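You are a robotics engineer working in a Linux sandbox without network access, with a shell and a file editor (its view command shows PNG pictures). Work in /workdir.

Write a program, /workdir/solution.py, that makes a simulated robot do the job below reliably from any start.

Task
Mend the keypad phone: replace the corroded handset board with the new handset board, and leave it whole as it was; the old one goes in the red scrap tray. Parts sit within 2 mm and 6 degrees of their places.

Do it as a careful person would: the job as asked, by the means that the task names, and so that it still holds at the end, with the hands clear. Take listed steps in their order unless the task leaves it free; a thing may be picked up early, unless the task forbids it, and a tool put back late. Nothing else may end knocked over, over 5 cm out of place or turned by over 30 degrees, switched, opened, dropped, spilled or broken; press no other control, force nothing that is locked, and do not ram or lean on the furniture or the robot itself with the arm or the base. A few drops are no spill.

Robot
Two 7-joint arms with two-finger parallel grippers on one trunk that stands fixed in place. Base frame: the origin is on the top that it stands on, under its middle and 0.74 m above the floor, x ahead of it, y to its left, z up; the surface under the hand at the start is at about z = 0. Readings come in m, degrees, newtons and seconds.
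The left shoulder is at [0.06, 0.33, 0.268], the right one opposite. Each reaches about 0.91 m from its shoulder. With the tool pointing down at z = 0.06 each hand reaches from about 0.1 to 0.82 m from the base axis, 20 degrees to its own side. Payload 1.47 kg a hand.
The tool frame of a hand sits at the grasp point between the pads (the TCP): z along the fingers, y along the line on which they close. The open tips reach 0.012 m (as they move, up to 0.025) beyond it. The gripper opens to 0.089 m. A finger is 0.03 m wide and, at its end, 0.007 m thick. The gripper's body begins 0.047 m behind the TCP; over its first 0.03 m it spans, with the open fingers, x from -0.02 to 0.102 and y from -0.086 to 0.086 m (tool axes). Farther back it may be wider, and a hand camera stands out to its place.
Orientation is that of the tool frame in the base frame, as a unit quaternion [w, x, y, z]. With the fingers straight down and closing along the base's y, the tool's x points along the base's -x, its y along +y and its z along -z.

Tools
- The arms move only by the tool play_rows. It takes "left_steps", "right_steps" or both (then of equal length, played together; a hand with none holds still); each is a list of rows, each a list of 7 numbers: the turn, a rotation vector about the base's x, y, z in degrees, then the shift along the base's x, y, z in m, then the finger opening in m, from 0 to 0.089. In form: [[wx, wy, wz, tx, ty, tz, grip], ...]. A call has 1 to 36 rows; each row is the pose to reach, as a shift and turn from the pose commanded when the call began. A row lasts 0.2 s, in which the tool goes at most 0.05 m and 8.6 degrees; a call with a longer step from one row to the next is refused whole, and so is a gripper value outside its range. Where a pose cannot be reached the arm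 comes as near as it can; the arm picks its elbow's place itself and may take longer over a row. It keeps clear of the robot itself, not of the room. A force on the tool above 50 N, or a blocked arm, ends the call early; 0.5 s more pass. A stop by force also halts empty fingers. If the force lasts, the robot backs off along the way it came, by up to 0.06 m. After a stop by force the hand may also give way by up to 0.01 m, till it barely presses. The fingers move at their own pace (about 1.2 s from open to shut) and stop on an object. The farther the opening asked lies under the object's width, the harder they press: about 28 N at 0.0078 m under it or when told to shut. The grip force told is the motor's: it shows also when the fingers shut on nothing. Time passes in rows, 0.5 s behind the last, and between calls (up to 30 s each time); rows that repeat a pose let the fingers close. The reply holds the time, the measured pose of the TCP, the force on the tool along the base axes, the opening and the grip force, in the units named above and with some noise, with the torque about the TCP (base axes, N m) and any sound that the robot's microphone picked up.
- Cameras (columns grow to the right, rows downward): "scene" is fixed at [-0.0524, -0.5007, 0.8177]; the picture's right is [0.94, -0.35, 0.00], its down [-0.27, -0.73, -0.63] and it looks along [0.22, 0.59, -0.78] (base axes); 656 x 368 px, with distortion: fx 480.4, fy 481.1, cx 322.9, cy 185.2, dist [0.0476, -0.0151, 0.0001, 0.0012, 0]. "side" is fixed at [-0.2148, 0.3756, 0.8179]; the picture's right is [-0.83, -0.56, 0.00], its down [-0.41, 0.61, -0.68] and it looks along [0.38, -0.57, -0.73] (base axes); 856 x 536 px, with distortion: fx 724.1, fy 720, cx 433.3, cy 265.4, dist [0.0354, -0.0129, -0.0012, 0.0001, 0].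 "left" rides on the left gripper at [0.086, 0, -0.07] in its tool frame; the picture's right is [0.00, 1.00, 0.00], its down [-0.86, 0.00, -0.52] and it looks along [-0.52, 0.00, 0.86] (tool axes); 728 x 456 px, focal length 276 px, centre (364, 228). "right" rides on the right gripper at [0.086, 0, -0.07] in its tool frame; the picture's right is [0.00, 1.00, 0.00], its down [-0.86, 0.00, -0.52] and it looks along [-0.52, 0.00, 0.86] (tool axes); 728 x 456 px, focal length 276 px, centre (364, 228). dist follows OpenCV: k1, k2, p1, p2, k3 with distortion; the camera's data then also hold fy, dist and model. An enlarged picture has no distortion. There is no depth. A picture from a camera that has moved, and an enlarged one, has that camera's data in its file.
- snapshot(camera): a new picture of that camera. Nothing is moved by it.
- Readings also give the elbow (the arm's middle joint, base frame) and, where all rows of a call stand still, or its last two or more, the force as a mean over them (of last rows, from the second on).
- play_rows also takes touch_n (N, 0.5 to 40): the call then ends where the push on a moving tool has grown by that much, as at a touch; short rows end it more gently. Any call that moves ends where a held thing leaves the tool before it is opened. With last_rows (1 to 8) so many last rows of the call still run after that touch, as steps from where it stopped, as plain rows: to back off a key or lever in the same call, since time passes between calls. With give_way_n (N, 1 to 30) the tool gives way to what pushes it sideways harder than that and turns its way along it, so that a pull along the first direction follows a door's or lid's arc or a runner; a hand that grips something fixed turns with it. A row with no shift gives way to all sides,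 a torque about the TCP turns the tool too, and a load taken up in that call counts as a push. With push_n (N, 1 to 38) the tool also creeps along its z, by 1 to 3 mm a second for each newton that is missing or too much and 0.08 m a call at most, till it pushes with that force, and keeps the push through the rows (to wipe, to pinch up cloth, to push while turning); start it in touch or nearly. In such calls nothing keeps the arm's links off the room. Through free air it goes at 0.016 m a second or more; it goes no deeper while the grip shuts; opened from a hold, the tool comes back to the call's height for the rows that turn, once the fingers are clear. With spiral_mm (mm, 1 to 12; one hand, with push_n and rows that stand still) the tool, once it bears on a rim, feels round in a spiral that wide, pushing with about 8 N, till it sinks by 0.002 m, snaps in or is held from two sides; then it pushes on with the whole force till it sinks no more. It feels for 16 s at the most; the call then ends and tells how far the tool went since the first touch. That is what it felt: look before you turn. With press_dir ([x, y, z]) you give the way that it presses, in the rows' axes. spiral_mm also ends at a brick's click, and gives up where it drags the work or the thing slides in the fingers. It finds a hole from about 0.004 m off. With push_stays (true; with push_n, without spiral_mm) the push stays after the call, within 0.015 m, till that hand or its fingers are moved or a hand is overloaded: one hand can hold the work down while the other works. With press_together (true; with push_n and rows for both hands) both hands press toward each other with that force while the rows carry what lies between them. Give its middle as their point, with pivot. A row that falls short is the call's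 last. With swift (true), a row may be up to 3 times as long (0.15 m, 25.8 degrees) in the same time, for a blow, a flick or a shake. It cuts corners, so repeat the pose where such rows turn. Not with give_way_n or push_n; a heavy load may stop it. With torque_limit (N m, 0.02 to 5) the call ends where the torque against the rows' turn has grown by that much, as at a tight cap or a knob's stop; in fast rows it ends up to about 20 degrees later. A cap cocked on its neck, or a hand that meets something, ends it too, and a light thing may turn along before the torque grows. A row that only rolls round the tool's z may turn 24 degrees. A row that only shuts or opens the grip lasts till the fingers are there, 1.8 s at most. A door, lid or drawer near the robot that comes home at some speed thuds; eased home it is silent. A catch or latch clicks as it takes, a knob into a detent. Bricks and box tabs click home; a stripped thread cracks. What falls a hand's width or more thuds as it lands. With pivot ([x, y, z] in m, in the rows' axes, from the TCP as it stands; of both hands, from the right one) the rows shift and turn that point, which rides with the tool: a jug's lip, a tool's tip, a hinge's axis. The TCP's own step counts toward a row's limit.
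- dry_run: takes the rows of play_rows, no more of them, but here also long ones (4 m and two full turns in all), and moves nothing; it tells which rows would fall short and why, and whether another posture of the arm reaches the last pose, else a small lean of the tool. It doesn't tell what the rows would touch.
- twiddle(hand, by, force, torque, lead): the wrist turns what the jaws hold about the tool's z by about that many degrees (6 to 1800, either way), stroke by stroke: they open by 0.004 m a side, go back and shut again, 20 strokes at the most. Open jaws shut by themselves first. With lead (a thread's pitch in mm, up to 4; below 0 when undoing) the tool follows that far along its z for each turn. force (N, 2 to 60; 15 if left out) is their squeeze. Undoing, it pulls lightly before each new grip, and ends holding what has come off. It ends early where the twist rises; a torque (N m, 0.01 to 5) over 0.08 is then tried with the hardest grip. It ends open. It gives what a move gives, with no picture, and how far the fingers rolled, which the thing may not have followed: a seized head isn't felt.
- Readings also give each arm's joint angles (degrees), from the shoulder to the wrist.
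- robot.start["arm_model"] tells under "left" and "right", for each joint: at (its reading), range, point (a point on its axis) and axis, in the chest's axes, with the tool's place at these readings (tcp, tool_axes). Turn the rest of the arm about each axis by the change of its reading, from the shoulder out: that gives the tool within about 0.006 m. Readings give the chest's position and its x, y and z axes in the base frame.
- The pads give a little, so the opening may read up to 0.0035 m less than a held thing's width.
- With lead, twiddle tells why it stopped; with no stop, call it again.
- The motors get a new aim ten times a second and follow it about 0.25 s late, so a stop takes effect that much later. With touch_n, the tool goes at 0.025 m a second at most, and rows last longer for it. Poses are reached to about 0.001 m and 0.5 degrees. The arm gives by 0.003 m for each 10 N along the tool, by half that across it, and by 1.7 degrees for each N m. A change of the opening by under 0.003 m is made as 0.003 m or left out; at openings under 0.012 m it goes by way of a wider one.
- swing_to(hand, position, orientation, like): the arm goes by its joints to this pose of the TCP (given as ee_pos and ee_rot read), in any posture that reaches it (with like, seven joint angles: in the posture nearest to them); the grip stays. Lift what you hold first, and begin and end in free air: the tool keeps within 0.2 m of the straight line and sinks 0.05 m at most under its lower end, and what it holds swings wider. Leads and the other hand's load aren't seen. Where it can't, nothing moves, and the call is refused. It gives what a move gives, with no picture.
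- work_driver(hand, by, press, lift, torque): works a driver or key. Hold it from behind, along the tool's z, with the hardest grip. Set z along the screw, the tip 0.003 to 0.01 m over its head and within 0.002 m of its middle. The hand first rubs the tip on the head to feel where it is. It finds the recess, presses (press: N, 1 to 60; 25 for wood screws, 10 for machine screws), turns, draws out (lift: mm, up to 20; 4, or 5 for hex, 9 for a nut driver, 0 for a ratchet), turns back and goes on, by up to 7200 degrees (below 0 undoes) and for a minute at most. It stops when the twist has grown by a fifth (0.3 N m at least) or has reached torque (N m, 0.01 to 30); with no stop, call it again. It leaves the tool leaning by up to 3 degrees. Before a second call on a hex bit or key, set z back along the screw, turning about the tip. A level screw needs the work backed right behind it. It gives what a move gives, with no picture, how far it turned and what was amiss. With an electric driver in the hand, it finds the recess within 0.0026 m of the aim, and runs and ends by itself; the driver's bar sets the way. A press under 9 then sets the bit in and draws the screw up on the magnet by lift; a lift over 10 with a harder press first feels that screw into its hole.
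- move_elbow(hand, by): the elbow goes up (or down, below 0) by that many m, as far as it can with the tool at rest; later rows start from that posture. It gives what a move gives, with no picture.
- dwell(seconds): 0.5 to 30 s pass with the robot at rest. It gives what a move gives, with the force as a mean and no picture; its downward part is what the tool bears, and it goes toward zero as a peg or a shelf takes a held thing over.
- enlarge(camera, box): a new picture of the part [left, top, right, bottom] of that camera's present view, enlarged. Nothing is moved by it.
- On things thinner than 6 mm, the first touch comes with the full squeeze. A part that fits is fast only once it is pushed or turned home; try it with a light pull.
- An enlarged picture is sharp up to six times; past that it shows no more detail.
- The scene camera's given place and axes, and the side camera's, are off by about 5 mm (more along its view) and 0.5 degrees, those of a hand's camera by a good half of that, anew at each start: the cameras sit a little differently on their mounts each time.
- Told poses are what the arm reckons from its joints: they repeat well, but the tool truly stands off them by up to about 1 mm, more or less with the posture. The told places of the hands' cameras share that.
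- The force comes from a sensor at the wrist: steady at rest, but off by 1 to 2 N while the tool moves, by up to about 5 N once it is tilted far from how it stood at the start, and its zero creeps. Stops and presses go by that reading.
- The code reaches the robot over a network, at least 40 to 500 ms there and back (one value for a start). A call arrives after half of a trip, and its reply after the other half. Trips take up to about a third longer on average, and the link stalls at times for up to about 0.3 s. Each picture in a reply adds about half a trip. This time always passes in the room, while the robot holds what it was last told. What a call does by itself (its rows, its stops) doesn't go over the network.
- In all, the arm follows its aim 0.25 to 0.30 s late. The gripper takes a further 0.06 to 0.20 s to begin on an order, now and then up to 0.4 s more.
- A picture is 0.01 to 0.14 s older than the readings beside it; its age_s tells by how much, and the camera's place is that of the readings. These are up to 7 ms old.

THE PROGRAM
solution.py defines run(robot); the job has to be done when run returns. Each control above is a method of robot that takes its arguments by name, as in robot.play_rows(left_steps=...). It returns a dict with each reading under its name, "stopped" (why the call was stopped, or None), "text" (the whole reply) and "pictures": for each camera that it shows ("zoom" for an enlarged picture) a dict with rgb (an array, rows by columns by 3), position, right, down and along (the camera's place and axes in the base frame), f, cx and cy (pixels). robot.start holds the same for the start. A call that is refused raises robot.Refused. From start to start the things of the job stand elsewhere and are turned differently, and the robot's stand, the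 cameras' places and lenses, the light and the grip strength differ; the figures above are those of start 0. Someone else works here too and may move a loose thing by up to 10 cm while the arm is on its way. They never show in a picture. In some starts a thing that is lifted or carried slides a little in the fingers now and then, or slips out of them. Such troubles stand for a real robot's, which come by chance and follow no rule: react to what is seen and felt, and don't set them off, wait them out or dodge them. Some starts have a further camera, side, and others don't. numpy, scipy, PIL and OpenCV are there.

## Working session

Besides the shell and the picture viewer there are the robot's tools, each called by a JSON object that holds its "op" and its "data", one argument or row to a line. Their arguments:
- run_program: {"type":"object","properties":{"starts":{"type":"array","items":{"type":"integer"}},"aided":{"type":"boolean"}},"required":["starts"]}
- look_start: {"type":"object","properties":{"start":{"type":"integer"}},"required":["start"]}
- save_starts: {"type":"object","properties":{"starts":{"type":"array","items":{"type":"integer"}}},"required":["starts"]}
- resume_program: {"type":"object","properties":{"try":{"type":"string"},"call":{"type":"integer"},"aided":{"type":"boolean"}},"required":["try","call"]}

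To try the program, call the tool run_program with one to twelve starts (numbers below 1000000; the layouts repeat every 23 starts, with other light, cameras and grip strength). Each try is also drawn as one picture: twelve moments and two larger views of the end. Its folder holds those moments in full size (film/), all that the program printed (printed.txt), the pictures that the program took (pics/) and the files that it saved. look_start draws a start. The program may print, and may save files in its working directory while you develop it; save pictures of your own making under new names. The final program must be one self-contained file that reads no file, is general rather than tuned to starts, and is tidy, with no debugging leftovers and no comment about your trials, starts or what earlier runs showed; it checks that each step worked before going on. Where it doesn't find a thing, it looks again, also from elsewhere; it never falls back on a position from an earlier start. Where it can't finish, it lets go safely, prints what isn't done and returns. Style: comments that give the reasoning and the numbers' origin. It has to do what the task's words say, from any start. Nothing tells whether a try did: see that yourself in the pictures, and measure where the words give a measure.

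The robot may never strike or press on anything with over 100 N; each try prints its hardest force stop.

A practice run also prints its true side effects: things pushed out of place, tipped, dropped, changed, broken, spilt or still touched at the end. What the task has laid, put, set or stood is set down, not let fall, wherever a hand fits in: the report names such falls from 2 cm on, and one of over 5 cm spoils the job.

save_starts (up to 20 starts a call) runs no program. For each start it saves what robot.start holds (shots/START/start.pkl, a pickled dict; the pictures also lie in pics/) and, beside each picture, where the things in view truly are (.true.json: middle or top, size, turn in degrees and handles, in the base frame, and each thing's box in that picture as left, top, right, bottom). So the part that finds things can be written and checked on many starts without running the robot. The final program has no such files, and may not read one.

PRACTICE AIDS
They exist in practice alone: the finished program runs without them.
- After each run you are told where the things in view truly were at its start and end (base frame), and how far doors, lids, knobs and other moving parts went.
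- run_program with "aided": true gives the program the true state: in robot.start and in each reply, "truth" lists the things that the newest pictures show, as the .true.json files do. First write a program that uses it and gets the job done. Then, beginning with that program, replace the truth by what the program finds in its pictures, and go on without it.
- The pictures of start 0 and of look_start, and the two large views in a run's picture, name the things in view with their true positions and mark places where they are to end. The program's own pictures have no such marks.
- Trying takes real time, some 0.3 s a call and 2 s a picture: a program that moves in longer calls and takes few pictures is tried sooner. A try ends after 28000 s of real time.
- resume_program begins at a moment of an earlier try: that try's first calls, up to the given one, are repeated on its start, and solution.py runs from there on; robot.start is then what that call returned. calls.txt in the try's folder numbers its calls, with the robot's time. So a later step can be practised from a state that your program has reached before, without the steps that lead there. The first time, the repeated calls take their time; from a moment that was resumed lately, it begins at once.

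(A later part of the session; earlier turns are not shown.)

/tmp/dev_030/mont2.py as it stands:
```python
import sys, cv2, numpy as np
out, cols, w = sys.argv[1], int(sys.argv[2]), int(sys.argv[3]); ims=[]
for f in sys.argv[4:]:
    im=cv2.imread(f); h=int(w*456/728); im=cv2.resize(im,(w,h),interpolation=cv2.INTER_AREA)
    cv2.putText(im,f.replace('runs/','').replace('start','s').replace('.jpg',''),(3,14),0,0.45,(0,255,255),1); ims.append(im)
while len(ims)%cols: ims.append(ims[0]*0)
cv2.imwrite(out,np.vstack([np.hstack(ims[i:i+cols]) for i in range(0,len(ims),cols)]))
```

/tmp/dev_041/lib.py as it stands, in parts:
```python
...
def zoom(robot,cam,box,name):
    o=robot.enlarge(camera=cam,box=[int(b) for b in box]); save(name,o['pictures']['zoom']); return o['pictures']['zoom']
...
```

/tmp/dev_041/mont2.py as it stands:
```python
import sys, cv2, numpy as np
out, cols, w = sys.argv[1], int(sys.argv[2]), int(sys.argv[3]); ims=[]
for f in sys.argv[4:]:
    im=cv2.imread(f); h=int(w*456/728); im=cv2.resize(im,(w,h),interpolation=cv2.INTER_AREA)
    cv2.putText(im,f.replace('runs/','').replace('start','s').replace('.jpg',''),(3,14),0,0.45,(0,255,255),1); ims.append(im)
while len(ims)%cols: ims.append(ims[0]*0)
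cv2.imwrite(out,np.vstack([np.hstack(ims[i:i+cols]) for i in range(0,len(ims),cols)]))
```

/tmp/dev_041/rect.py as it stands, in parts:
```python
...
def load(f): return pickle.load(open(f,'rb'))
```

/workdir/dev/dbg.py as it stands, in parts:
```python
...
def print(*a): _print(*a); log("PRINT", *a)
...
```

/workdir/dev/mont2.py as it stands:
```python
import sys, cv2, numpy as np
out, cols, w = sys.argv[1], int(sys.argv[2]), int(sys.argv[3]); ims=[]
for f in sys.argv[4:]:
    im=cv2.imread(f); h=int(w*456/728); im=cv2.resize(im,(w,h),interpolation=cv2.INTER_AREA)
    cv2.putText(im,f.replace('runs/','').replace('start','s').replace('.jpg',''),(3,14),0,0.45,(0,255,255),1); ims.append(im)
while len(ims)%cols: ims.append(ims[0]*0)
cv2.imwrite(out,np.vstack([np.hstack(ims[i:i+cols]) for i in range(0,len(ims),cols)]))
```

```bash
cd /workdir; P=runs/057_start311/pics; ls $P | grep zoom.png | tail -16 | tr '\n' ' '; python3 - <<'E'
import json,glob,cv2,numpy as np
F=sorted(glob.glob('/workdir/runs/057_start311/pics/*zoom.json'))[-16:]
T=[]
for f in F:
    d=json.load(open(f)); print(f[-13:-10],d['position'],d['f'])
E
tail -42 runs/057_start311/calls.txt | awk '{printf "%s:%s:%s  ", $1,$2,$4}'
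```

```text
333_zoom.png 335_zoom.png 337_zoom.png 339_zoom.png 341_zoom.png 344_zoom.png 346_zoom.png 348_zoom.png 350_zoom.png 352_zoom.png 354_zoom.png 357_zoom.png 359_zoom.png 361_zoom.png 363_zoom.png 365_zoom.png 333 [0.2413, 0.0052, 0.2604] 1189.1
335 [0.2368, 0.1444, 0.2598] 276.0
337 [0.2651, -0.0374, 0.2609] 917.6
339 [0.2536, 0.0187, 0.2604] 1134.0
341 [0.2747, -0.0076, 0.2606] 806.9
344 [0.3222, -0.0067, 0.2604] 1210.3
346 [0.2998, -0.0747, 0.2601] 276.0
348 [0.2456, -0.0035, 0.2614] 1161.6
350 [0.239, 0.0013, 0.2593] 1080.4
352 [0.2549, 0.0065, 0.2608] 1135.4
354 [0.2365, 0.0105, 0.2601] 1057.8
357 [0.2999, 0.145, 0.261] 276.0
359 [0.2613, -0.0312, 0.26] 899.1
361 [0.2672, -0.0239, 0.2601] 862.2
363 [0.2361, -0.004, 0.261] 1196.2
365 [0.2527, 0.0066, 0.2599] 960.9
281:532.6:play_rows  282:532.8:enlarge  283:538.4:play_rows  284:538.6:enlarge  285:544.0:play_rows  286:544.2:enlarge  287:549.8:play_rows  288:550.0:enlarge  289:556.1:play_rows  290:556.4:enlarge  291:561.7:play_rows  292:561.9:enlarge  293:567.9:play_rows  294:568.1:enlarge  295:573.8:play_rows  296:574.1:enlarge  297:580.4:play_rows  298:580.7:enlarge  299:587.0:play_rows  300:587.3:enlarge  301:592.1:play_rows  302:592.4:enlarge  303:598.2:play_rows  304:598.5:enlarge  305:604.5:play_rows  306:604.7:enlarge  307:610.2:play_rows  308:610.5:enlarge  309:616.7:play_rows  310:616.9:enlarge  311:622.1:play_rows  312:622.4:enlarge  313:628.0:play_rows  314:628.2:enlarge  315:633.9:play_rows  316:634.1:enlarge  317:639.2:play_rows  318:639.5:enlarge  319:645.4:play_rows  320:647.4:play_rows  321:649.2:play_rows  322:651.4:swing_to  
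```

```bash
cd /workdir; md5sum solution.py; wc -l solution.py; ls runs/057_start311; ls runs/057_start311/pics | tail -40; cat runs/057_start311/printed.txt
```

```text
910421c9ee0aa852d514a320706f8fd3  solution.py
1060 solution.py
calls.txt
film
film.png
pics
printed.txt
solution.py
324_zoom.json
324_zoom.png
326_zoom.json
326_zoom.png
328_zoom.json
328_zoom.png
330_zoom.json
330_zoom.png
333_zoom.json
333_zoom.png
335_zoom.json
335_zoom.png
337_zoom.json
337_zoom.png
339_zoom.json
339_zoom.png
341_zoom.json
341_zoom.png
344_zoom.json
344_zoom.png
346_zoom.json
346_zoom.png
348_zoom.json
348_zoom.png
350_zoom.json
350_zoom.png
352_zoom.json
352_zoom.png
354_zoom.json
354_zoom.png
357_zoom.json
357_zoom.png
359_zoom.json
359_zoom.png
361_zoom.json
361_zoom.png
363_zoom.json
363_zoom.png
365_zoom.json
365_zoom.png
Trying again: the keypad slipped out of the fingers.
Stopped: the keypad is nowhere to be seen. Not done: put back the keypad; click the front cover on.
```

```bash
cd /workdir; cat dev/p5_task.py
```

```text
# --------------------------------------------------------------------------------- the job
# Each step first looks whether its aim is reached, and acts if not. It is repeated until the
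# look says so: that checks each action, and mends what has slipped or been moved meanwhile.

TRIES = 10   # of one step
UPRIGHT = 4  # a capsule on its side that faces the camera seems face up, but leaning by 8 or more


class Repair:
    """The steps of the job, and what has been seen of the things so far."""

    def __init__(self, robot):
        self.places, self.seats = {}, {}  # where things are, and where parts belong in the phone
        self.left, self.right = (Hand(robot, side, self.places) for side in ("left", "right"))
        self.hand = None  # the one at work
        self.rolling = cycle(ROLLING)  # so that each new try takes another

    def steps(self):
        """What is to be done, by which hand, and how."""
        return [
            *((f"take off the {part.name}", self.right, partial(self.lay_aside, part))
              for part in (COVER, KEYPAD, DISPLAY, CAPSULE)),
            ("scrap the corroded board", self.left, self.scrap),
            ("fit the new board", self.left, partial(self.fit, NEW_BOARD)),
            *((f"put back the {part.name}", self.right, partial(self.fit, part))
              for part in (CAPSULE, DISPLAY, KEYPAD)),
            ("click the front cover on", self.right, self.close),
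        ]

    def change_to(self, hand):
        """Only one arm has room over the mat."""
        if hand is not self.hand:
            for idle in [self.hand] if self.hand else [self.left, self.right]:
                idle.park()
            self.hand = hand
            hand.enter()
        if not hand.calibrated:
            hand.calibrate()

    def persist(self, step):
        """Repeat a step until it sees its aim reached."""
        for _ in range(TRIES):
            try:
                if step():
                    return
            except Mishap as mishap:
                print(f"Trying again: {mishap}.")
                self.hand.let_go()
        raise Stuck("several tries did not do it")

    def find(self, part):
        """Find a part. A capsule that has slipped and overturned is first rolled face up."""
        if part is CAPSULE:
            with suppress(Stuck):
                if tilt(self.hand.find(part)) < UPRIGHT:
                    return self.places[part]
            self.persist(self.roll_capsule)
        return self.hand.find(part)

    def roll_capsule(self):
        """Give the capsule a quarter turn on the rest, unless it shows its face or is not found."""
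        hand, last = self.hand, self.places[CAPSULE]
        seen = hand.inspect(CAPSULE, last)
        if seen is not None and tilt(seen) < UPRIGHT:
            return True
        stand = hand.find(REST) @ PEDESTAL
        spot = hand.find_overturned(last) if seen is None else hand.overturned_at(seen)
        if spot is None:
            return True
        free = norm(shift_between(spot, stand)) < 15
        hand.roll(facing(spot, heading(stand)), ROLLING[0] if free else next(self.rolling), stand)
        return False

    def find_seat(self, part, likely, doubt):
        """Find a part that is to come off. If it is still in place, that shows its seat best."""
        self.places.setdefault(part, likely)
        place = facing(self.find(part), heading(likely))
        self.seats.setdefault(part, place if lies_at(part, place, likely, doubt, doubt) else likely)

    def fenced_in(self, part):
        """Whether a part was last seen in its seat, or at most on the fence round it."""
        return lies_at(part, self.places[part], self.seats[part], 1.5, 1.6)

    def take(self, part):
        """Pick up a part that has just been found; among the fences only its own grip is safe."""
        others = [part.grip] * TRIES if self.fenced_in(part) else part.makeshifts()
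        self.hand.pick(part, [part.grip, *others])

    def lay_aside(self, part):
        """Have a part lie flat at its place on the rest."""
        hand = self.hand
        goal = hand.find(REST) @ PARKING[part]
        if part is COVER:
            self.seats.setdefault(COVER, hand.find(COVER))
        else:
            self.find_seat(part, self.seats[COVER] @ INSIDE[part], 1.2)
        if lies_at(part, self.places[part], goal, 10, 12) and tilt(self.places[part]) < 5:
            return True
        if part is CAPSULE and self.fenced_in(part):
            # The fence leaves the pads only its top 2 mm, too poor a hold for a long way. In
            # the display's empty bay they reach down to its foot.
            hand.shunt(part, self.seats[DISPLAY])
            self.find(part)
        self.take(part)
        hand.bring_over(goal)
        hand.touch_down(goal)
        hand.release()
        return False

    def scrap(self):
        """Have the corroded board lie on the floor of the tray."""
        hand = self.hand
        tray = hand.find(TRAY)
        self.find_seat(OLD_BOARD, self.seats[COVER], 6)  # the two arms may differ by 3 mm
        self.seats[NEW_BOARD] = self.seats[OLD_BOARD]
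        # Outside the tray it would be over 60 mm aside, and on its rim 21 mm above.
        if lies_at(OLD_BOARD, self.places[OLD_BOARD], tray, 40, 15):
            return True
        self.take(OLD_BOARD)
        hand.bring_over(tray)
        tray = hand.look(TRAY_END, tray, expected=False)
        if tray is not None:
            hand.touch_down(level(tray))
            tray = hand.look(TRAY_END, tray, expected=False)
        if tray is None:
            # The search needs a free view, and the phone is where the board is easiest to take.
            print("The tray has been moved; the board waits in the phone.")
            hand.seat(self.seats[OLD_BOARD])
        hand.release()
        return False

    def put_in(self, part):
        """Carry a part that has just been found to its seat."""
        self.take(part)
        self.hand.seat(self.seats[part])
        self.hand.release()

    def fit(self, part):
        """Have a part lie down in its seat."""
        if lies_at(part, self.find(part), self.seats[part], 1.5, 1):  # a fence is 1.5 high
            return True
        if part in INSIDE:
            # The board has some play in the shell, and its fences go with it. Heights are
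            # seen less well, so the seat's is the mean of the two measures.
            board = self.hand.inspect(NEW_BOARD, self.places[NEW_BOARD])
            if board is not None:  # else parts hide too much of it
                seat = level(board) @ OVER_BOARD @ INSIDE[part]
                self.seats[part] = raised(seat, shift_between(seat, self.seats[part])[2] / 2)
            self.hand.find(part)
        self.put_in(part)
        return False

    def close(self):
        """Lay the cover on, where it stands 1.3 mm high on its catches, and press it home."""
        hand, seat = self.hand, self.seats[COVER]
        place = hand.find(COVER)
        if lies_at(COVER, place, seat, 1.5, 2.4):
            for force in (24, 30, 36):  # a push fit takes up to 30 N
                # The fingers bear on the bar between the windows, ahead of the keys.
                snapped = hand.press(place @ pose(12, 0, COVER.height), force)
                place = hand.find(COVER)
                if lies_at(COVER, place, seat, 1.5, 0.9 if snapped else 0.5):
                    return True
        if norm(shift_between(place, seat)) < 130:
            # It lies askew or has fallen short of the rest, or something under it is amiss.
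            self.persist(partial(self.lay_aside, COVER))
        for part in INSIDE:  # a last look at what it will hide
            self.persist(partial(self.fit, part))
        hand.find(COVER)
        self.put_in(COVER)
        return False


def run(robot):
    """Do the steps in order; whatever happens, end with the hands empty and clear."""
    repair = Repair(robot)
    steps = repair.steps()
    try:
        while steps:
            _, hand, step = steps[0]
            repair.change_to(hand)
            repair.persist(step)
            steps.pop(0)
    except (Stuck, Mishap, robot.Refused) as trouble:
        print(f"Stopped: {trouble}. Not done: {'; '.join(step[0] for step in steps)}.")
    if repair.hand:
        with suppress(Stuck, Mishap, robot.Refused):
            repair.hand.let_go()
            repair.hand.park()
```

```bash
cd /workdir; cat dev/p4_hand.py
```

```text
# ---------------------------------------------------------------------------------- a hand

# The camera in the tool's frame and the gripper's widest points, from the robot's data.
MOUNT = pose(86.2, 0, -70.3, pitch=-31.13) @ pose(yaw=90)
BODY = [(102, 0, -47), (0, 86, -47), (0, -86, -47)]

ACROSS = [66, -20, 0, 145, 0, 55, 66]  # joint angles of either arm reaching across, elbow up
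MIDDLE = pose(245, 0, 0)               # of the mat that both hands reach, where a search begins

TRAVEL = 66     # TCP height at which fingers and load clear the keys, the highest thing at 34
SURVEY = 190    # TCP height from which one picture covers most of the mat
OVERHEAD = 350  # TCP height that clears the leaflet (265 mm), also where a swing sags
NARROW = 16     # opening at which the fingers' links stand upright, so a push does not spread them
FITS = 0.65     # share of a thing's probes that have to agree; look-alikes stay below it


def clear(tool):
    """A pose of the tool, raised if need be to the height for travelling."""
    return raised(tool, max(0, TRAVEL - tool[2, 3]))


class Hand:
    """One arm with its gripper and camera."""

    def __init__(self, robot, side, places):
        self.robot, self.side = robot, side
        self.places = places  # where each thing was last seen or let go; both hands share it
        self.outward = 1 if side == "left" else -1
        self.inward = -70 * self.outward  # the tool's heading in the middle of the wrist's range
        self.read(robot.start)
        self.opening = self.spread = 89  # as asked now, and as it was before the last grip
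        self.lens = robot.start["pictures"][side]
        self.mount, self.mount_error, self.calibrated = MOUNT, np.eye(4), False
        self.held = self.hold = None  # the part in the jaws and its pose in the tool's frame

    # ---- moving

    def read(self, reply):
        """Keep this hand's readings from a reply."""
        w, x, y, z = reply[f"{self.side}_ee_rot"]
        self.tool = pose(*np.multiply(reply[f"{self.side}_ee_pos"], 1000))
        self.tool[:3, :3] = Rotation.from_quat([x, y, z, w]).as_matrix()
        self.width = 1000 * reply[f"{self.side}_grip_width"]
        self.squeeze = reply[f"{self.side}_finger_force"]
        self.joints = reply[f"{self.side}_joint angles"]
        self.told = reply["text"]

    def play(self, poses, touch=None):
        """Pass through poses, a row each. Tells whether a touch ended it.

        Rows count from the last reading, so an error in one call never adds to the next.
        """
        rows = [[*turn_between(self.tool, p), *shift_between(self.tool, p) / 1000,
                 self.opening / 1000] for p in poses]
        options = {"touch_n": touch} if touch else {}
        reply = self.robot.play_rows(**{f"{self.side}_steps": np.array(rows).tolist()}, **options)
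        self.read(reply)
        if self.held and not self.holds():
            raise Mishap(f"the {self.held.name} slipped out of the fingers")
        if reply["stopped"] and not touch:
            raise Mishap(f"the {self.side} hand was stopped: {reply['stopped']}")
        return bool(reply["stopped"])

    def move(self, *targets, stride=30.0, touch=None):
        """Go through poses in straight lines, resting a row at each so as to cut no corner.

        A row goes `stride` and 7 degrees at most (8.6 are allowed), and a call has 36 rows.
        """
        poses = [self.tool]
        for target in targets:
            start = poses[-1]
            shift, turn = shift_between(start, target), turn_between(start, target)
            count = int(max(norm(shift) / stride, norm(turn) / 7)) + 1
            poses += [moved(start, shift * k, turn * k) for k in np.arange(1, count + 1) / count]
            poses.append(target)
        for first in range(1, len(poses), 36):
            if self.play(poses[first:first + 36], touch):
                return True
            if not touch and norm(shift_between(self.tool, poses[first:first + 36][-1])) > 8:
                raise Mishap(f"the {self.side} hand cannot reach there")
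        return False

    def creep(self, *targets):
        """Move slowly among the things on the mat; 5 N is clear of the sensor's error."""
        if self.move(*targets, stride=4, touch=5):
            raise Mishap(f"something is in the {self.side} hand's way")

    def travel(self, target):
        """Go to a pose over the top of all things on the mat, and warily down among them."""
        if abs(self.joints[4]) > 70:  # a steep lean has flipped the wrist, which locks the arm
            with suppress(self.robot.Refused):
                self.park()  # a long swing gives it room to turn back
            self.enter()
        if norm(shift_between(self.tool, target)[:2]) > 3 or target[2, 3] > TRAVEL - 1:
            way = [clear(self.tool), clear(target)]
            # The wrist turns by 170 degrees to either side of its inward heading, not round.
            inward = pose(*way[0][:3, 3], yaw=self.inward) @ DOWN
            if np.ptp([heading(inv(inward) @ tool) for tool in way]) > 170:
                way.insert(1, inward)
            self.move(*way, stride=25 if self.held else 35)
        if target[2, 3] < TRAVEL - 1:
            self.creep(target)

    def settle(self, target):
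        """Come to within 0.35 mm and 0.3 degrees of a pose.

        The arm ignores steps under a millimetre and ends each longer one about half a
        millimetre off, so it hops aside and comes back until its reading is right. It makes
        up for half of the error only, since the other half is chance.
        """
        for n in range(10):
            shift, turn = shift_between(self.tool, target), turn_between(self.tool, target)
            if np.abs(shift[:2]).max() < 0.35 and abs(turn[2]) < 0.3 and abs(shift[2]) < 1:
                return
            aside = moved(target, (6 * np.cos(2.4 * n), 6 * np.sin(2.4 * n), 1.5), (0, 0, 2))
            self.creep(aside, moved(self.tool, shift / 2, turn / 2))

    def lower(self, target):
        """Go down toward a pose till a touch; short rows keep the overshoot under a newton."""
        return self.move(target, stride=0.6, touch=1.5)

    def set_jaws(self, opening):
        """Open or shut the fingers, and wait till they are there."""
        self.opening = opening
        self.play([self.tool] * 3)

    def holds(self):
        return self.squeeze > 5 and self.width > 3  # jaws shut on nothing squeeze, too

    def swing(self, target):
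        """Rise, and go by the joints to a pose up there, in the posture for reaching across."""
        self.move(raised(self.tool, max(0, OVERHEAD - self.tool[2, 3])), stride=40)
        x, y, z, w = Rotation.from_matrix(target[:3, :3]).as_quat().tolist()
        self.read(self.robot.swing_to(hand=self.side, position=(target[:3, 3] / 1000).tolist(),
                                      orientation=[w, x, y, z], like=ACROSS))
        if norm(shift_between(self.tool, target)) > 8:
            raise Stuck(f"the {self.side} arm was stopped on its way")

    def park(self):
        """Go out to the arm's own side, where the other arm has the whole mat."""
        self.swing(pose(330, 520 * self.outward, OVERHEAD, yaw=90 * self.outward) @ DOWN)

    def enter(self):
        """Come in over the middle of the mat."""
        self.swing(pose(230, 0, OVERHEAD) @ DOWN)

    # ---- looking

    def view(self, points=None):
        """A picture enlarged round points in space, or else the camera's whole view."""
        size = np.array(self.lens["rgb"].shape[1::-1])
        middle, share = size / 2, 1
        if points is not None:
            local = carry(inv(self.tool @ self.mount @ self.mount_error), points)
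            pixels = self.lens["f"] * local[:, :2] / np.maximum(local[:, 2:], 1)
            share = np.clip((np.ptp(pixels, axis=0) / size).max(), 1 / 6, 1)  # sharp to six times
            middle = (pixels.min(0) + pixels.max(0)) / 2 + (self.lens["cx"], self.lens["cy"])
        corner = np.clip(middle - share * size / 2, 0, (1 - share) * size)
        box = np.rint([*corner, *corner + share * size]).astype(int).tolist()
        view = View(self.robot.enlarge(camera=self.side, box=box)["pictures"]["zoom"],
                    self.mount_error)
        self.tool = view.told @ inv(self.mount)
        return view

    def vantages(self, near):
        """Poses for a wide look round a place, clear of the arms' feet and the leaflet."""
        for x, y in ((-10, 0), (-80, -110), (-80, 110), (50, -110), (50, 110)):
            yield pose(np.clip(near[0, 3] + x, 150, 280), np.clip(near[1, 3] + y, -210, 210),
                       SURVEY) @ DOWN

    def overlook(self, vantage):
        """Go to a pose for looking, with the fingers together so that they hide little."""
        self.opening = NARROW
        self.travel(vantage)

    def calibrate(self):
        """Find how the camera really sits on its mount, from where it sees the fingers."""
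        self.opening = 50  # all of both fingers' outline shows
        for vantage in self.vantages(MIDDLE):
            self.travel(vantage)
            self.set_jaws(self.opening)
            probes, tool = finger_edges(self.width), self.tool
            view = self.view(bounds(probes, tool, 12))
            # The mount is off by about 3 mm and 0.3 degrees. A fit searches 5 mm round its
            # guess, so guesses 6 mm to all sides cover nearly four times that error.
            seen, quality = max((view.fit(probes, tool @ pose(*shift), 3.4, lean=0.3, swing=0.3)
                                 for shift in product((-6, 0, 6), repeat=3)), key=itemgetter(1))
            if quality > 0.85:
                self.mount = inv(tool) @ view.told
                self.mount_error = inv(view.told) @ tool @ inv(seen) @ view.told
                self.calibrated = True
                return
        raise Stuck(f"the {self.side} camera does not show its fingers clearly")

    def look(self, thing, guess, span=10, swing=15, expected=True):
        """The thing's pose, if it shows near a guess from where the hand is now.

        Fingers and glare may hide half of it, so less will do just where it is expected.
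        """
        probes = thing.probes.copy()
        if thing is self.held and thing.soft and self.width < thing.grip.width:
            probes["at"][:, 1] *= self.width / thing.grip.width  # else it would seem farther off
        view = self.view(bounds(probes, guess, span + 3))
        fits = []
        fit = partial(view.fit, probes, grain=thing.grain, lean=thing.lean)
        for frame in thing.attitudes(guess):
            fits += map(fit, [frame, *view.candidates(probes, frame, span, swing, thing.grain, 3)])
            seen, quality = max(fits, key=itemgetter(1))
            if quality > FITS + 0.1:
                break
            fits.append(fit(seen))
        expected = expected and misfit(thing, seen, guess)[0] < 2.5 and tilt(inv(guess) @ seen) < 5
        if expected and quality >= FITS:
            return seen  # that is no look-alike, whatever glare does to its colour
        if thing.face is not None and view.share(probes, seen, thing.face, thing.glossy) < 0.5:
            return None
        return seen if quality >= (0.4 if expected else FITS) else None

    def inspect(self, thing, guess):
        """Go over a thing and measure it from there."""
        for _ in range(2):
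            if isinstance(thing, Part):
                self.opening = thing.grip.width + thing.grip.play
                self.travel(clear(level(guess) @ thing.grip.tool(thing.height + 8)))
            else:
                self.overlook(next(self.vantages(guess)))
            seen = self.look(thing, guess)
            if seen is None or norm(shift_between(guess, seen)) < 5:
                break
            guess = seen
        return seen

    def sightings(self, thing):
        """Likely poses of a thing: its last place, then what shows in wide views round it."""
        if thing in self.places:
            yield self.places[thing]
        grain = max(thing.grain, 1.4)  # a pixel of the wide view is about 1.2 mm
        for vantage in self.vantages(self.places.get(thing, MIDDLE)):
            self.overlook(vantage)
            view = self.view()
            # Things lie on the mat or a rest (2 to 14 mm high) or on the phone (26 mm).
            starts = [start for height in (7, 22) for start in view.candidates(
                thing.probes, pose(*vantage[:2, 3], height), 220, 180, grain, 6)]
            fits = [view.fit(thing.probes, start, grain) for start in starts]
            for guess, quality in sorted(fits, key=itemgetter(1), reverse=True)[:4]:
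                if quality > 0.4:
                    self.overlook(next(self.vantages(guess)))
                    seen = self.look(thing, guess, span=25, swing=180, expected=False)
                    if seen is not None:
                        yield facing(seen, self.inward * 2 / 3) if thing.alike_ends else seen

    def find(self, thing):
        """A thing's pose as it is now. The hand ends over it."""
        for guess in self.sightings(thing):
            seen = self.inspect(thing, guess)
            if seen is not None:
                self.places[thing] = seen if isinstance(thing, Part) else level(seen)
                return self.places[thing]
        raise Stuck(f"the {thing.name} is nowhere to be seen")

    def black_spots(self, near, span, shortest=11):
        """What may be the overturned capsule, within `span` of a place."""
        frame = pose(*near[:2, 3], 10)
        corners = carry(frame, list(product((-span, span), (-span, span), [0])))
        return self.view(corners).black_spots(frame, span, shortest)

    def overturned_at(self, guess):
        """Where the capsule shows a black side, if it does so near a guess.

        It is seen from straight above, so that its unknown height does not matter. Standing
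        on end, it is short from there.
        """
        self.overlook(pose(*guess[:2, 3], 110, self.inward) @ DOWN @ pose(-MOUNT[0, 3]))
        return next(iter(self.black_spots(guess, 25, shortest=4.5)), None)

    def find_overturned(self, near):
        """Where the capsule lies overturned, or None if no vantage shows it."""
        for vantage in self.vantages(near):
            self.overlook(vantage)
            for guess in self.black_spots(near, 110):  # short of the vice's black knob
                spot = self.overturned_at(guess)
                if spot is not None:
                    return spot
        return None

    # ---- handling

    def measure_hold(self):
        """See where the held part sits in the fingers now, as it may slide. Tells if it shows."""
        guess = self.tool @ self.hold
        seen = self.look(self.held, guess, swing=35)
        if seen is None or norm(shift_between(guess, seen)) > PAD:  # that would be off the pads
            return False
        self.hold = inv(self.tool) @ seen
        return True

    def clasp(self, part, place, grip):
        """Bring the fingers down on both sides of a part and shut them."""
        over, target = (place @ grip.tool(height) for height in (part.height + 3, grip.depth))
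        self.opening = self.spread = grip.width + grip.play
        self.travel(over)
        self.settle(over)
        touched = self.lower(target)
        if touched and grip.depth + place[:3, 2] @ shift_between(target, self.tool) > grip.limit:
            raise Mishap(f"the fingers do not get down round the {part.name}")
        seen = self.look(part, place)
        if seen is None or misfit(part, seen, place)[0] > 2:
            raise Mishap(f"the {part.name} does not show between the fingers")
        self.squeeze_on(part, grip)

    def squeeze_on(self, part, grip):
        """Shut the jaws, and tell by their opening that they have the part."""
        widths = np.array([grip.width, part.grip.width, part.length])  # a part may turn square
        self.set_jaws(max(widths.min() - 8, 0))  # 8 mm under its width gives the full grip
        if not self.holds() or np.abs(self.width - widths).min() > 3:
            raise Mishap(f"the jaws shut to {self.width:.1f} mm, not on the {part.name}")

    def pick(self, part, grips):
        """Take a part that has just been found by the first grip that holds, and lift it clear."""
        found = place = self.places[part]
        for grip in grips:
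            if misfit(part, place, level(place))[1] < 1.5:  # so little that the jaws right it
                place = level(place)
            tool = place @ grip.tool(0)
            if carry(tool, BODY)[:, 2].min() < 30 or tilt(tool @ DOWN) > 45:
                continue  # the gripper could strike the phone, or the wrist flip
            try:
                self.clasp(part, place, grip)
                break
            except Mishap as mishap:
                print(f"Trying another grip: {mishap}.")
                self.release()
                place = self.inspect(part, place)
                if place is None or not lies_at(part, place, found, 3, 3):
                    raise Mishap(f"the {part.name} has moved") from mishap
        else:
            raise Stuck(f"no grip takes the {part.name}")
        self.held, self.hold = part, inv(self.tool) @ place
        if self.move(raised(self.tool, 6), stride=1, touch=20):
            raise Mishap(f"the {part.name} does not come free")
        lifted = clear(self.tool)
        self.move(lifted, clear(level(lifted @ self.hold) @ inv(self.hold)), stride=10)
        self.measure_hold()

    def shunt(self, part, goal):
        """Lift a part that has just been found barely over its fence, and set it down close by."""
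        place = level(self.places[part])
        self.clasp(part, place, part.grip)
        self.held, self.hold = part, inv(self.tool) @ place
        self.creep(raised(self.tool, 4), raised(goal, 4) @ inv(self.hold))
        self.lower(raised(self.tool, -7))
        self.release()

    def bring_over(self, goal):
        """Carry the held part to over a place, and see whether it has slid on the way."""
        self.travel(clear(goal @ inv(self.hold)))
        self.measure_hold()

    def touch_down(self, goal):
        """Lower the held part onto whatever surface lies at a place, by feel."""
        self.travel(raised(goal, 12) @ inv(self.hold))
        if not self.lower(raised(self.tool, -20)):
            raise Mishap(f"there is nothing under the {self.held.name} to put it on")

    def seat(self, goal):
        """Bring the held part over its seat, line it up and lower it in."""
        part, over = self.held, raised(goal, self.held.hover)
        self.bring_over(goal)
        for _ in range(4):
            self.travel(over @ inv(self.hold))
            self.settle(over @ inv(self.hold))
            if not self.measure_hold() or misfit(part, self.tool @ self.hold, over)[0] > 0.7:
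                continue
            self.lower(raised(goal, -2) @ inv(self.hold))
            if lies_at(part, self.tool @ self.hold, goal, *part.slack):
                return
            self.move(raised(self.tool, part.hover), stride=2)
            self.measure_hold()
        raise Mishap(f"the {part.name} does not go into its seat")

    def roll(self, spot, grip, stand):
        """Take the capsule at whatever height it lies, and tip it over on a stand."""
        high, low = (pose(*spot[:2, 3], z, heading(spot)) @ grip.tool(0) for z in (36, grip.depth))
        self.opening = self.spread = grip.width + grip.play
        self.travel(high)
        if not self.lower(low):
            raise Mishap(f"the fingers do not get down round the {CAPSULE.name}")
        self.squeeze_on(CAPSULE, grip)
        self.held, self.hold = CAPSULE, inv(grip.tool(0)) @ pose(yaw=grip.turn)
        self.travel(clear(stand @ inv(self.hold)))
        # A block of 6 by 4 mm topples from 56 degrees on.
        self.touch_down(stand @ pose(pitch=-66 - grip.pitch))
        self.release()
        self.places[CAPSULE] = stand

    def release(self):
        """Open just enough to free the part, and rise."""
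        if self.held:
            self.places[self.held], self.held = self.tool @ self.hold, None
        self.set_jaws(self.spread)
        self.move(raised(self.tool, 8), clear(raised(self.tool, 8)), stride=4)

    def let_go(self):
        """After a mishap: set down what is still held, open and rise."""
        if self.held and self.holds():
            with suppress(Mishap):
                self.lower(raised(self.tool, 20 - self.tool[2, 3]))
        self.release()

    def press(self, spot, force):
        """Push with the fingertips on a spot. Tells whether something was heard to snap."""
        self.opening = NARROW
        self.travel(raised(spot, 4) @ DOWN @ pose(z=-tip_reach(self.opening)))
        if not self.lower(raised(self.tool, -7)):
            raise Mishap("there is nothing there to press on")
        give = 0.7 * force  # arm and vice give by about 0.5 mm a newton
        self.move(raised(self.tool, -give), stride=give / 30, touch=force)
        snapped = "heard" in self.told
        self.play([raised(self.tool, share * (give + 5)) for share in (0.3, 0.6, 1, 1)])
        return snapped
```

```bash
cd /workdir; cat dev/p3_things.py; cat dev/p1_geometry.py
```

```text
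# --------------------------------------------------------------------------------- things
# Sizes are those of the parts themselves, measured on close pictures and with the jaws.

DOWN = pose(roll=180)  # the tool pointing down, its camera on the side of +x
PAD = 15               # half the width of a finger


def tip_reach(opening):
    """How far the fingertips stand beyond the TCP: they swing on links 55 mm long."""
    return np.sqrt(55 ** 2 - (opening / 2 - 9) ** 2) - 30.05


@dataclass(eq=False)
class Thing:
    """Something that stands on the mat."""
    name: str
    features: list            # the probes of each of its edges or patches
    grain: float              # step of the search for it, under half its telling features' size
    alike_ends: bool = False  # whether a half turn leaves it the same
    face: object = None       # the tint of most of its face, where others have a like outline
    lean = 0.3                # by which a fit may doubt that it lies as guessed
    glossy = False

    def __post_init__(self):
        self.probes = np.concatenate(self.features)

    def attitudes(self, guess):
        """The ways it may lie there. The tray's floor is 6 mm high and the rest's top 7 mm."""
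        yield pose(*guess[:2, 3], 6.5, yaw=heading(guess))


@dataclass
class Grip:
    """A way to take a part. Its heights are those of the open fingers' lowest corner."""
    width: float         # of the part there
    play: float          # how much wider the jaws open to take it or let it go
    depth: float         # height over the part's underside to go down to
    limit: float         # greatest height that holds; the fingertips are rounded
    corner: float = PAD  # place of the lowest corner, from the part's middle
    pitch: float = 0     # lean of the fingers, which lifts their other corner
    turn: float = 0      # of the fingers about the part's z
    aside: float = 0     # of the middle between the fingers, along the line on which they close

    def tool(self, height):
        """The tool's pose in the part's frame."""
        corner = pose(yaw=self.turn) @ pose(self.corner, self.aside, height, pitch=self.pitch)
        reach = tip_reach(self.width + self.play)
        return corner @ DOWN @ pose(-np.copysign(PAD, self.pitch), 0, -reach)


@dataclass(eq=False)
class Part(Thing):
    """A part of the phone, which a hand takes and lays."""
    grip: Grip = None        # the proper one, which fits into the phone
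    spares: tuple = ()       # further grips of its own
    length: float = 0
    height: float = 0
    hover: float = 6         # height over its seat at which it clears its neighbours
    slack: tuple = (2, 1.2)  # how far aside of its seat and above it a touch means that it is in
    soft: bool = False       # whether the jaws squeeze it narrower
    lean = 3.0
    glossy = True

    def attitudes(self, guess):
        """A part that has slid or fallen may lean any way; a fit makes up the rest."""
        yield guess
        for lean, way in product((4, 9, 18, 30, 42), np.radians(range(0, 360, 45))):
            yield guess @ pose(pitch=lean * np.cos(way), roll=lean * np.sin(way))

    def makeshifts(self):
        """Grips for a part that has fallen among other things, the squarest first.

        Most use just one corner of each finger, which finds room nearly anywhere.
        """
        yield from self.spares
        for turn in (0, 90, 30, -30, 60, -60):
            cos, sin = np.abs(pose(yaw=turn)[:2, 0])
            along = self.length * cos + self.grip.width * sin
            across = self.length * sin + self.grip.width * cos
            for share, pitch in product((0, 0.35, -0.35), (12, -12, 30, -30)):
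                if across < 80:  # the jaws open to 89
                    yield replace(self.grip, width=across, play=4.5, corner=share * along,
                                  pitch=pitch, turn=turn, limit=max(self.grip.limit, 0.8))


# The cover's sides are flush with the shell's, so the pads keep just above the joint. The
# keys stand 8 mm over that joint. Where it has fallen with no room beside it, it is taken by a
# rail, with one finger in the keypad's window.
COVER = Part("front cover", [
    patch(0, 0, 7, 114, 48, RED, wall=7),
    patch(23.5, 0, 7, 34.8, 32, -RED, wall=-1),
    patch(-27, 0, 7, 42, 34, -RED, wall=-1),
], grain=2, grip=Grip(48, 6, 2, 2.5), length=114, height=7, hover=11, slack=(2, 2.6),
    spares=[grip for way in (1, -1) for grip in (
        Grip(7, 8, 2, 4, corner=-12, aside=20.5 * way),
        Grip(9, 8, 2, 4, corner=12, pitch=12, turn=90 * way, aside=52.5 * way))])

# The keypad's base lies between fences, so it is taken by its keys, with the fingertips
# standing on the base's rim (37 mm wide, 3 mm high).
KEYPAD = Part("keypad", [
    patch(16.6, 11.3, 7, 6.4, 10, GREEN, wall=2),
    patch(16.6, -11.3, 7, 6.4, 10, RED, wall=2),
    *(patch(x, y, 7, 4.4, 2.9, DARK) for x in (8.2, -0.15, -8.6) for y in (0.1, -11.3)),
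    patch(-17, 0.1, 7, 4.4, 2.9, DARK),
], grain=1.2, grip=Grip(32.8, 3.2, 2.4, 5), length=40.5, height=7, soft=True)

# The gap between the display's fences (1.5 mm high) is hardly wider than a finger: leaning
# by 7 degrees puts one corner down in the gap and the other over the fence.
DISPLAY = Part("display", [
    patch(2.85, 0, 4, 34.5, 32.55, DARK),
    patch(-18.8, 0, 4, 5.1, 21.6, AMBER),
], grain=1.5, grip=Grip(36, 3.5, -0.2, 1.6, corner=10, pitch=7), length=43, height=4)

# In the phone, the fingertips stand on the capsule's fence. So a touch does not tell whether
# it is in, and it has to come down within its play of 0.6 mm.
CAPSULE = Part("receiver capsule", [
    patch(0, 0, 4, 6, 14, AMBER),
    *(patch(x, y, 4, 0.9, 0.9, DARK) for x in (-1.2, 1.2) for y in (-5, -3, -1, 1, 3, 5)),
], grain=0.45, alike_ends=True, grip=Grip(14, 6, 0.3, 2.6), length=6, height=4, slack=(0.6, 4),
    spares=[Grip(14, 6, 0.3, 2.6, corner=5 * way, pitch=12 * way) for way in (1, -1)])

# Overturned, it is taken with the corner on which the fingers then roll it. The leaning grips
# clear what lies beside it, but roll it less.
ROLLING = [Grip(14, 8, -3, 2.6, corner=-5.5, pitch=pitch, turn=turn)
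           for pitch in (-1, -25) for turn in (0, 180)]

# A board is 1 mm thick and can be reached only through a notch in each side of the shell,
# 3.8 mm deep and just a finger wide: leaning by 12 degrees lets one corner in. On a bare top
# its edges give no hold, but its fences do.
BOARD = dict(grip=Grip(42, 3.5, -2.3, -0.6, corner=11, pitch=12), length=108, height=2.5,
             slack=(2, 2.6))
OLD_BOARD = Part("corroded board", [
    patch(0, 0, 1, 108, 42, OLIVE, wall=1),
], grain=2, alike_ends=True, face=RED, **BOARD)
NEW_BOARD = Part("new board", [
    patch(0, 0, 1, 108, 42, GREEN, wall=1),
    patch(10.8, -1.05, 1, 8.64, 18.9, LIGHT),
    patch(25.92, 3.15, 1, 12.96, 14.7, -GREEN),
    *(patch(x, y, 1, 4.65, 4.65, LIGHT) for x in (-44, -36, -28, -20, -10) for y in (-12, 0, 12)),
], grain=2, face=-RED, **BOARD)

# The frames of the tray and of the rest lie on the surface that takes things.
TRAY = Thing("red scrap tray", [patch(0, 0, 21, 149, 84.4, RED, wall=20)], 4, alike_ends=True,
             face=SCARLET)
TRAY_END = Thing("tray's end", [TRAY.probes[TRAY.probes["at"][:, 0] > 15]], 4)  # past the fingers
REST = Thing("cream rest", [patch(0, 0, 0, 200, 160, AMBER, wall=5)], 4, alike_ends=True)

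# Places on the rest, a finger's room apart and clear of its pedestals and of the left arm's foot.
PARKING = {COVER: pose(32, 53), KEYPAD: pose(-23, -6), DISPLAY: pose(64, -4), CAPSULE: pose(21, 0)}
PEDESTAL = pose(16, -39, 7, yaw=90)  # the middle one, where the hand has room to lie nearly flat

# Where the parts lie under the cover, and where the cover lies over a board.
INSIDE = {CAPSULE: pose(49.05, 0, 1), DISPLAY: pose(20.9, 0, 1), KEYPAD: pose(-26.75, 0, 1)}
OVER_BOARD = pose(0.65)


def finger_edges(opening):
    """The outline of the fingers as the hand's camera sees it, in the tool's frame."""
    half, tip = opening / 2, tip_reach(opening)
    return np.concatenate([edge(start, end, out, DARK, 7) for s in (1, -1) for start, end, out in (
        ((16, s * (half + 7), tip - 4), (16, s * (half + 7), tip - 17), (0, s, 0)),
        ((15, s * (half + 3), tip - 1), (15, s * (half + 6), tip - 1), (0.71, 0, 0.71)),
        ((10, s * half, tip - 1), (-10, s * half, tip - 1), (0, -s, 0)),
        ((-15, s * half, tip - 7), (-15, s * half, tip - 23), (0, -s, 0)))])


def bounds(probes, frame, margin):
    """The corners of a box round probes, with a margin on all sides."""
    low, high = probes["at"].min(0) - margin, probes["at"].max(0) + margin
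    return carry(frame, [(x, y, z) for x in (low[0], high[0]) for y in (low[1], high[1])
                         for z in (low[2] + margin, high[2] - margin)])


def misfit(part, place, goal):
    """How far any point of a part lies aside of its goal, and how far above it."""
    if part.alike_ends:
        place = facing(place, heading(goal))
    off = carry(place, part.probes["at"]) - carry(goal, part.probes["at"])
    return norm(off[:, :2], axis=1).max(), off[:, 2].max()


def lies_at(part, place, goal, aside, above):
    """Whether all of a part lies within so much aside of its goal and above it."""
    return bool(np.all(np.less(misfit(part, place, goal), (aside, above))))


"""Mend the keypad phone: put the new handset board in place of the corroded one.

The phone is a stack in a vice: shell, board, then receiver capsule, display and keypad in
fences on the board, and the front cover, which pulls off and clicks on (see the leaflet).
The right hand lays the upper parts out on the cream rest, the left hand changes the boards,
and the right hand builds the stack up again. Each hand works across the middle, since it
cannot point down close to its own shoulder.

The fences leave less than a millimetre of play, so every part is measured with the hand's
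camera before it is gripped, while it is held, and after it is laid; heights are felt.

Lengths are in mm and angles in degrees; poses are 4 x 4 matrices. A thing's frame lies in
the middle of its underside, with x toward the phone's earpiece and z up.
"""
from contextlib import suppress
from dataclasses import dataclass, replace
from functools import partial
from itertools import cycle, product
from operator import itemgetter

import cv2
import numpy as np
from numpy.linalg import inv, norm
from scipy.spatial.transform import Rotation


class Mishap(Exception):
    """A step did not work, but a new look and a new grip may mend it."""


class Stuck(Exception):
    """The job cannot go on."""


# ---------------------------------------------------------------------------------- poses

def pose(x=0.0, y=0.0, z=0.0, yaw=0.0, pitch=0.0, roll=0.0):
    """A frame at a place, turned about z, then about its own y, then about its own x."""
    matrix = np.eye(4)
    matrix[:3, :3] = Rotation.from_euler("ZYX", [yaw, pitch, roll], degrees=True).as_matrix()
    matrix[:3, 3] = x, y, z
    return matrix


def carry(frame, points):
    """Points given in a frame, in the axes that the frame itself is given in."""
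    return np.asarray(points, float) @ frame[:3, :3].T + frame[:3, 3]


def shift_between(start, end):
    return end[:3, 3] - start[:3, 3]


def turn_between(start, end):
    """The rotation vector, about the base's axes, that leads from one pose to another."""
    return Rotation.from_matrix(end[:3, :3] @ start[:3, :3].T).as_rotvec(degrees=True)


def moved(frame, shift=(0, 0, 0), turn=(0, 0, 0)):
    """A pose shifted along the base's axes and turned about them on its own origin."""
    result = frame.copy()
    result[:3, :3] = Rotation.from_rotvec(turn, degrees=True).as_matrix() @ frame[:3, :3]
    result[:3, 3] += shift
    return result


def raised(frame, height):
    return moved(frame, (0, 0, height))


def heading(frame):
    return np.degrees(np.arctan2(frame[1, 0], frame[0, 0]))


def tilt(frame):
    return np.degrees(np.arccos(np.clip(frame[2, 2], -1, 1)))


def level(frame):
    return pose(*frame[:3, 3], yaw=heading(frame))


def facing(frame, yaw):
    """Of the two poses of a thing that is alike at both ends, the one nearer to a heading."""
    return frame if np.cos(np.radians(heading(frame) - yaw)) >= 0 else frame @ pose(yaw=180)
```

View /workdir/runs/057_start311/film.png

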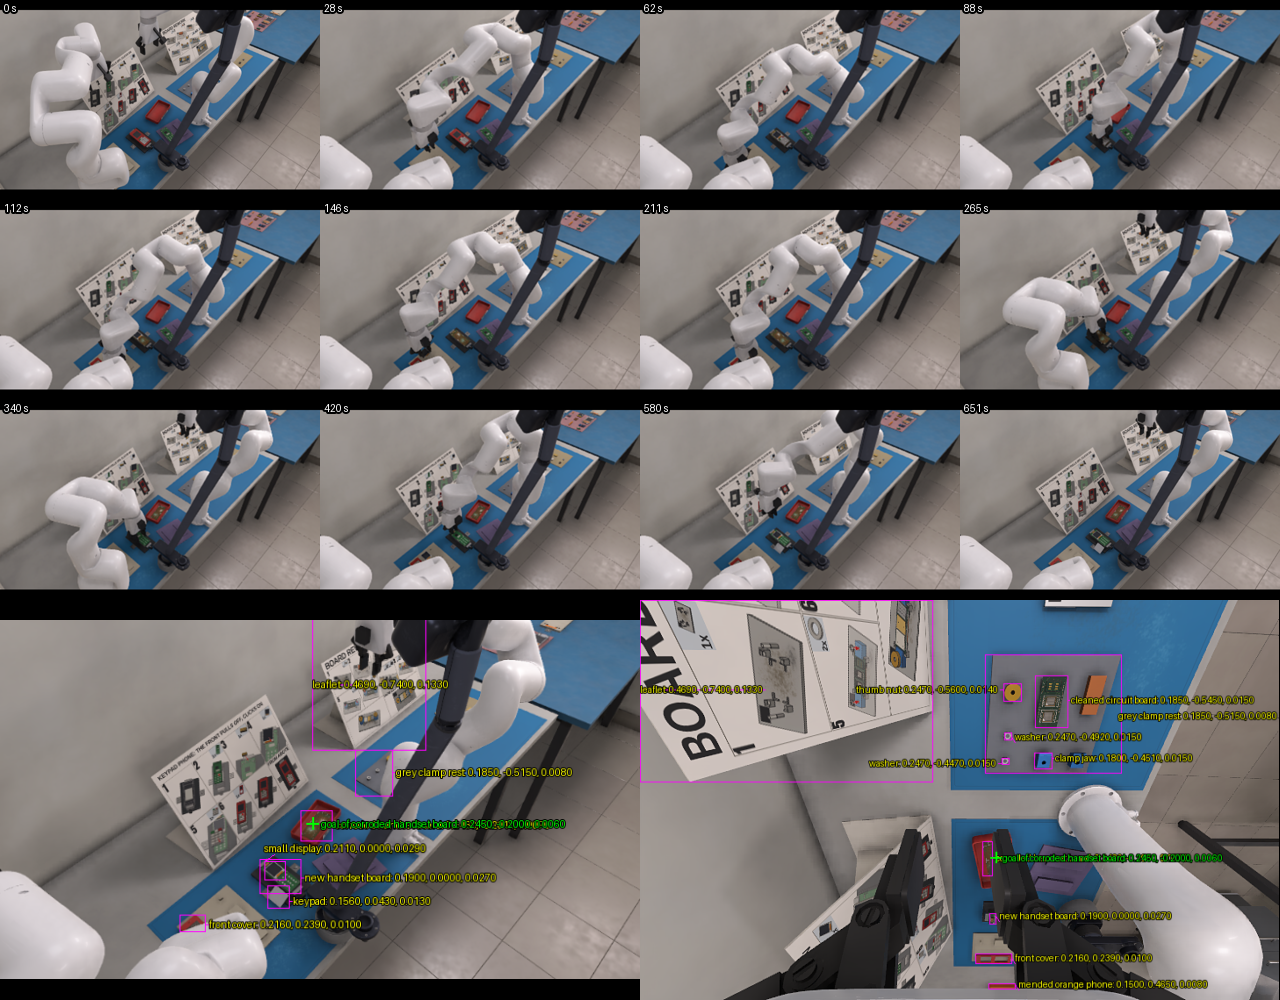

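```bash
cd /workdir; tail -n 110 runs/057_start311/calls.txt | cut -c1-170 | head -70; python3 dev/mont2.py /tmp/m311.png 2 728 runs/057_start311/pics/{324,326,335,346}_zoom.png
```

```text
213 405.1 s play_rows
214 405.3 s enlarge
215 407.9 s play_rows
216 409.7 s play_rows
217 410.0 s enlarge
218 411.3 s play_rows
219 413.3 s play_rows
220 413.6 s enlarge
221 416.3 s play_rows
222 417.9 s play_rows
223 419.8 s play_rows
224 421.4 s play_rows
225 421.6 s enlarge
226 424.8 s play_rows
227 425.0 s enlarge
228 428.2 s play_rows
229 428.4 s enlarge
230 431.8 s play_rows
231 432.1 s enlarge
232 434.6 s play_rows
233 438.2 s play_rows
234 438.4 s enlarge
235 440.3 s play_rows
236 442.8 s play_rows
237 444.7 s play_rows
238 445.0 s enlarge
239 448.1 s play_rows
240 448.4 s enlarge
241 449.9 s play_rows
242 451.9 s play_rows
243 453.9 s play_rows
244 454.1 s enlarge
245 457.5 s play_rows
246 459.1 s play_rows
247 461.2 s play_rows
248 462.8 s play_rows
249 463.0 s enlarge
250 465.8 s play_rows
251 466.0 s enlarge
252 468.9 s play_rows
253 469.1 s enlarge
254 472.3 s play_rows
255 472.5 s enlarge
256 475.0 s play_rows
257 477.0 s play_rows
258 480.7 s play_rows
259 480.9 s enlarge
260 482.8 s play_rows
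261 485.2 s play_rows
262 487.2 s play_rows
263 487.4 s enlarge
264 489.9 s play_rows
265 491.7 s play_rows
266 493.6 s play_rows
267 495.2 s play_rows
268 495.5 s enlarge
269 499.6 s play_rows
270 499.8 s enlarge
271 504.0 s play_rows
272 504.2 s enlarge
273 509.7 s play_rows
274 509.9 s enlarge
275 515.6 s play_rows
276 515.9 s enlarge
277 521.5 s play_rows
278 521.7 s enlarge
279 527.9 s play_rows
280 528.1 s enlarge
281 532.6 s play_rows
282 532.8 s enlarge
```

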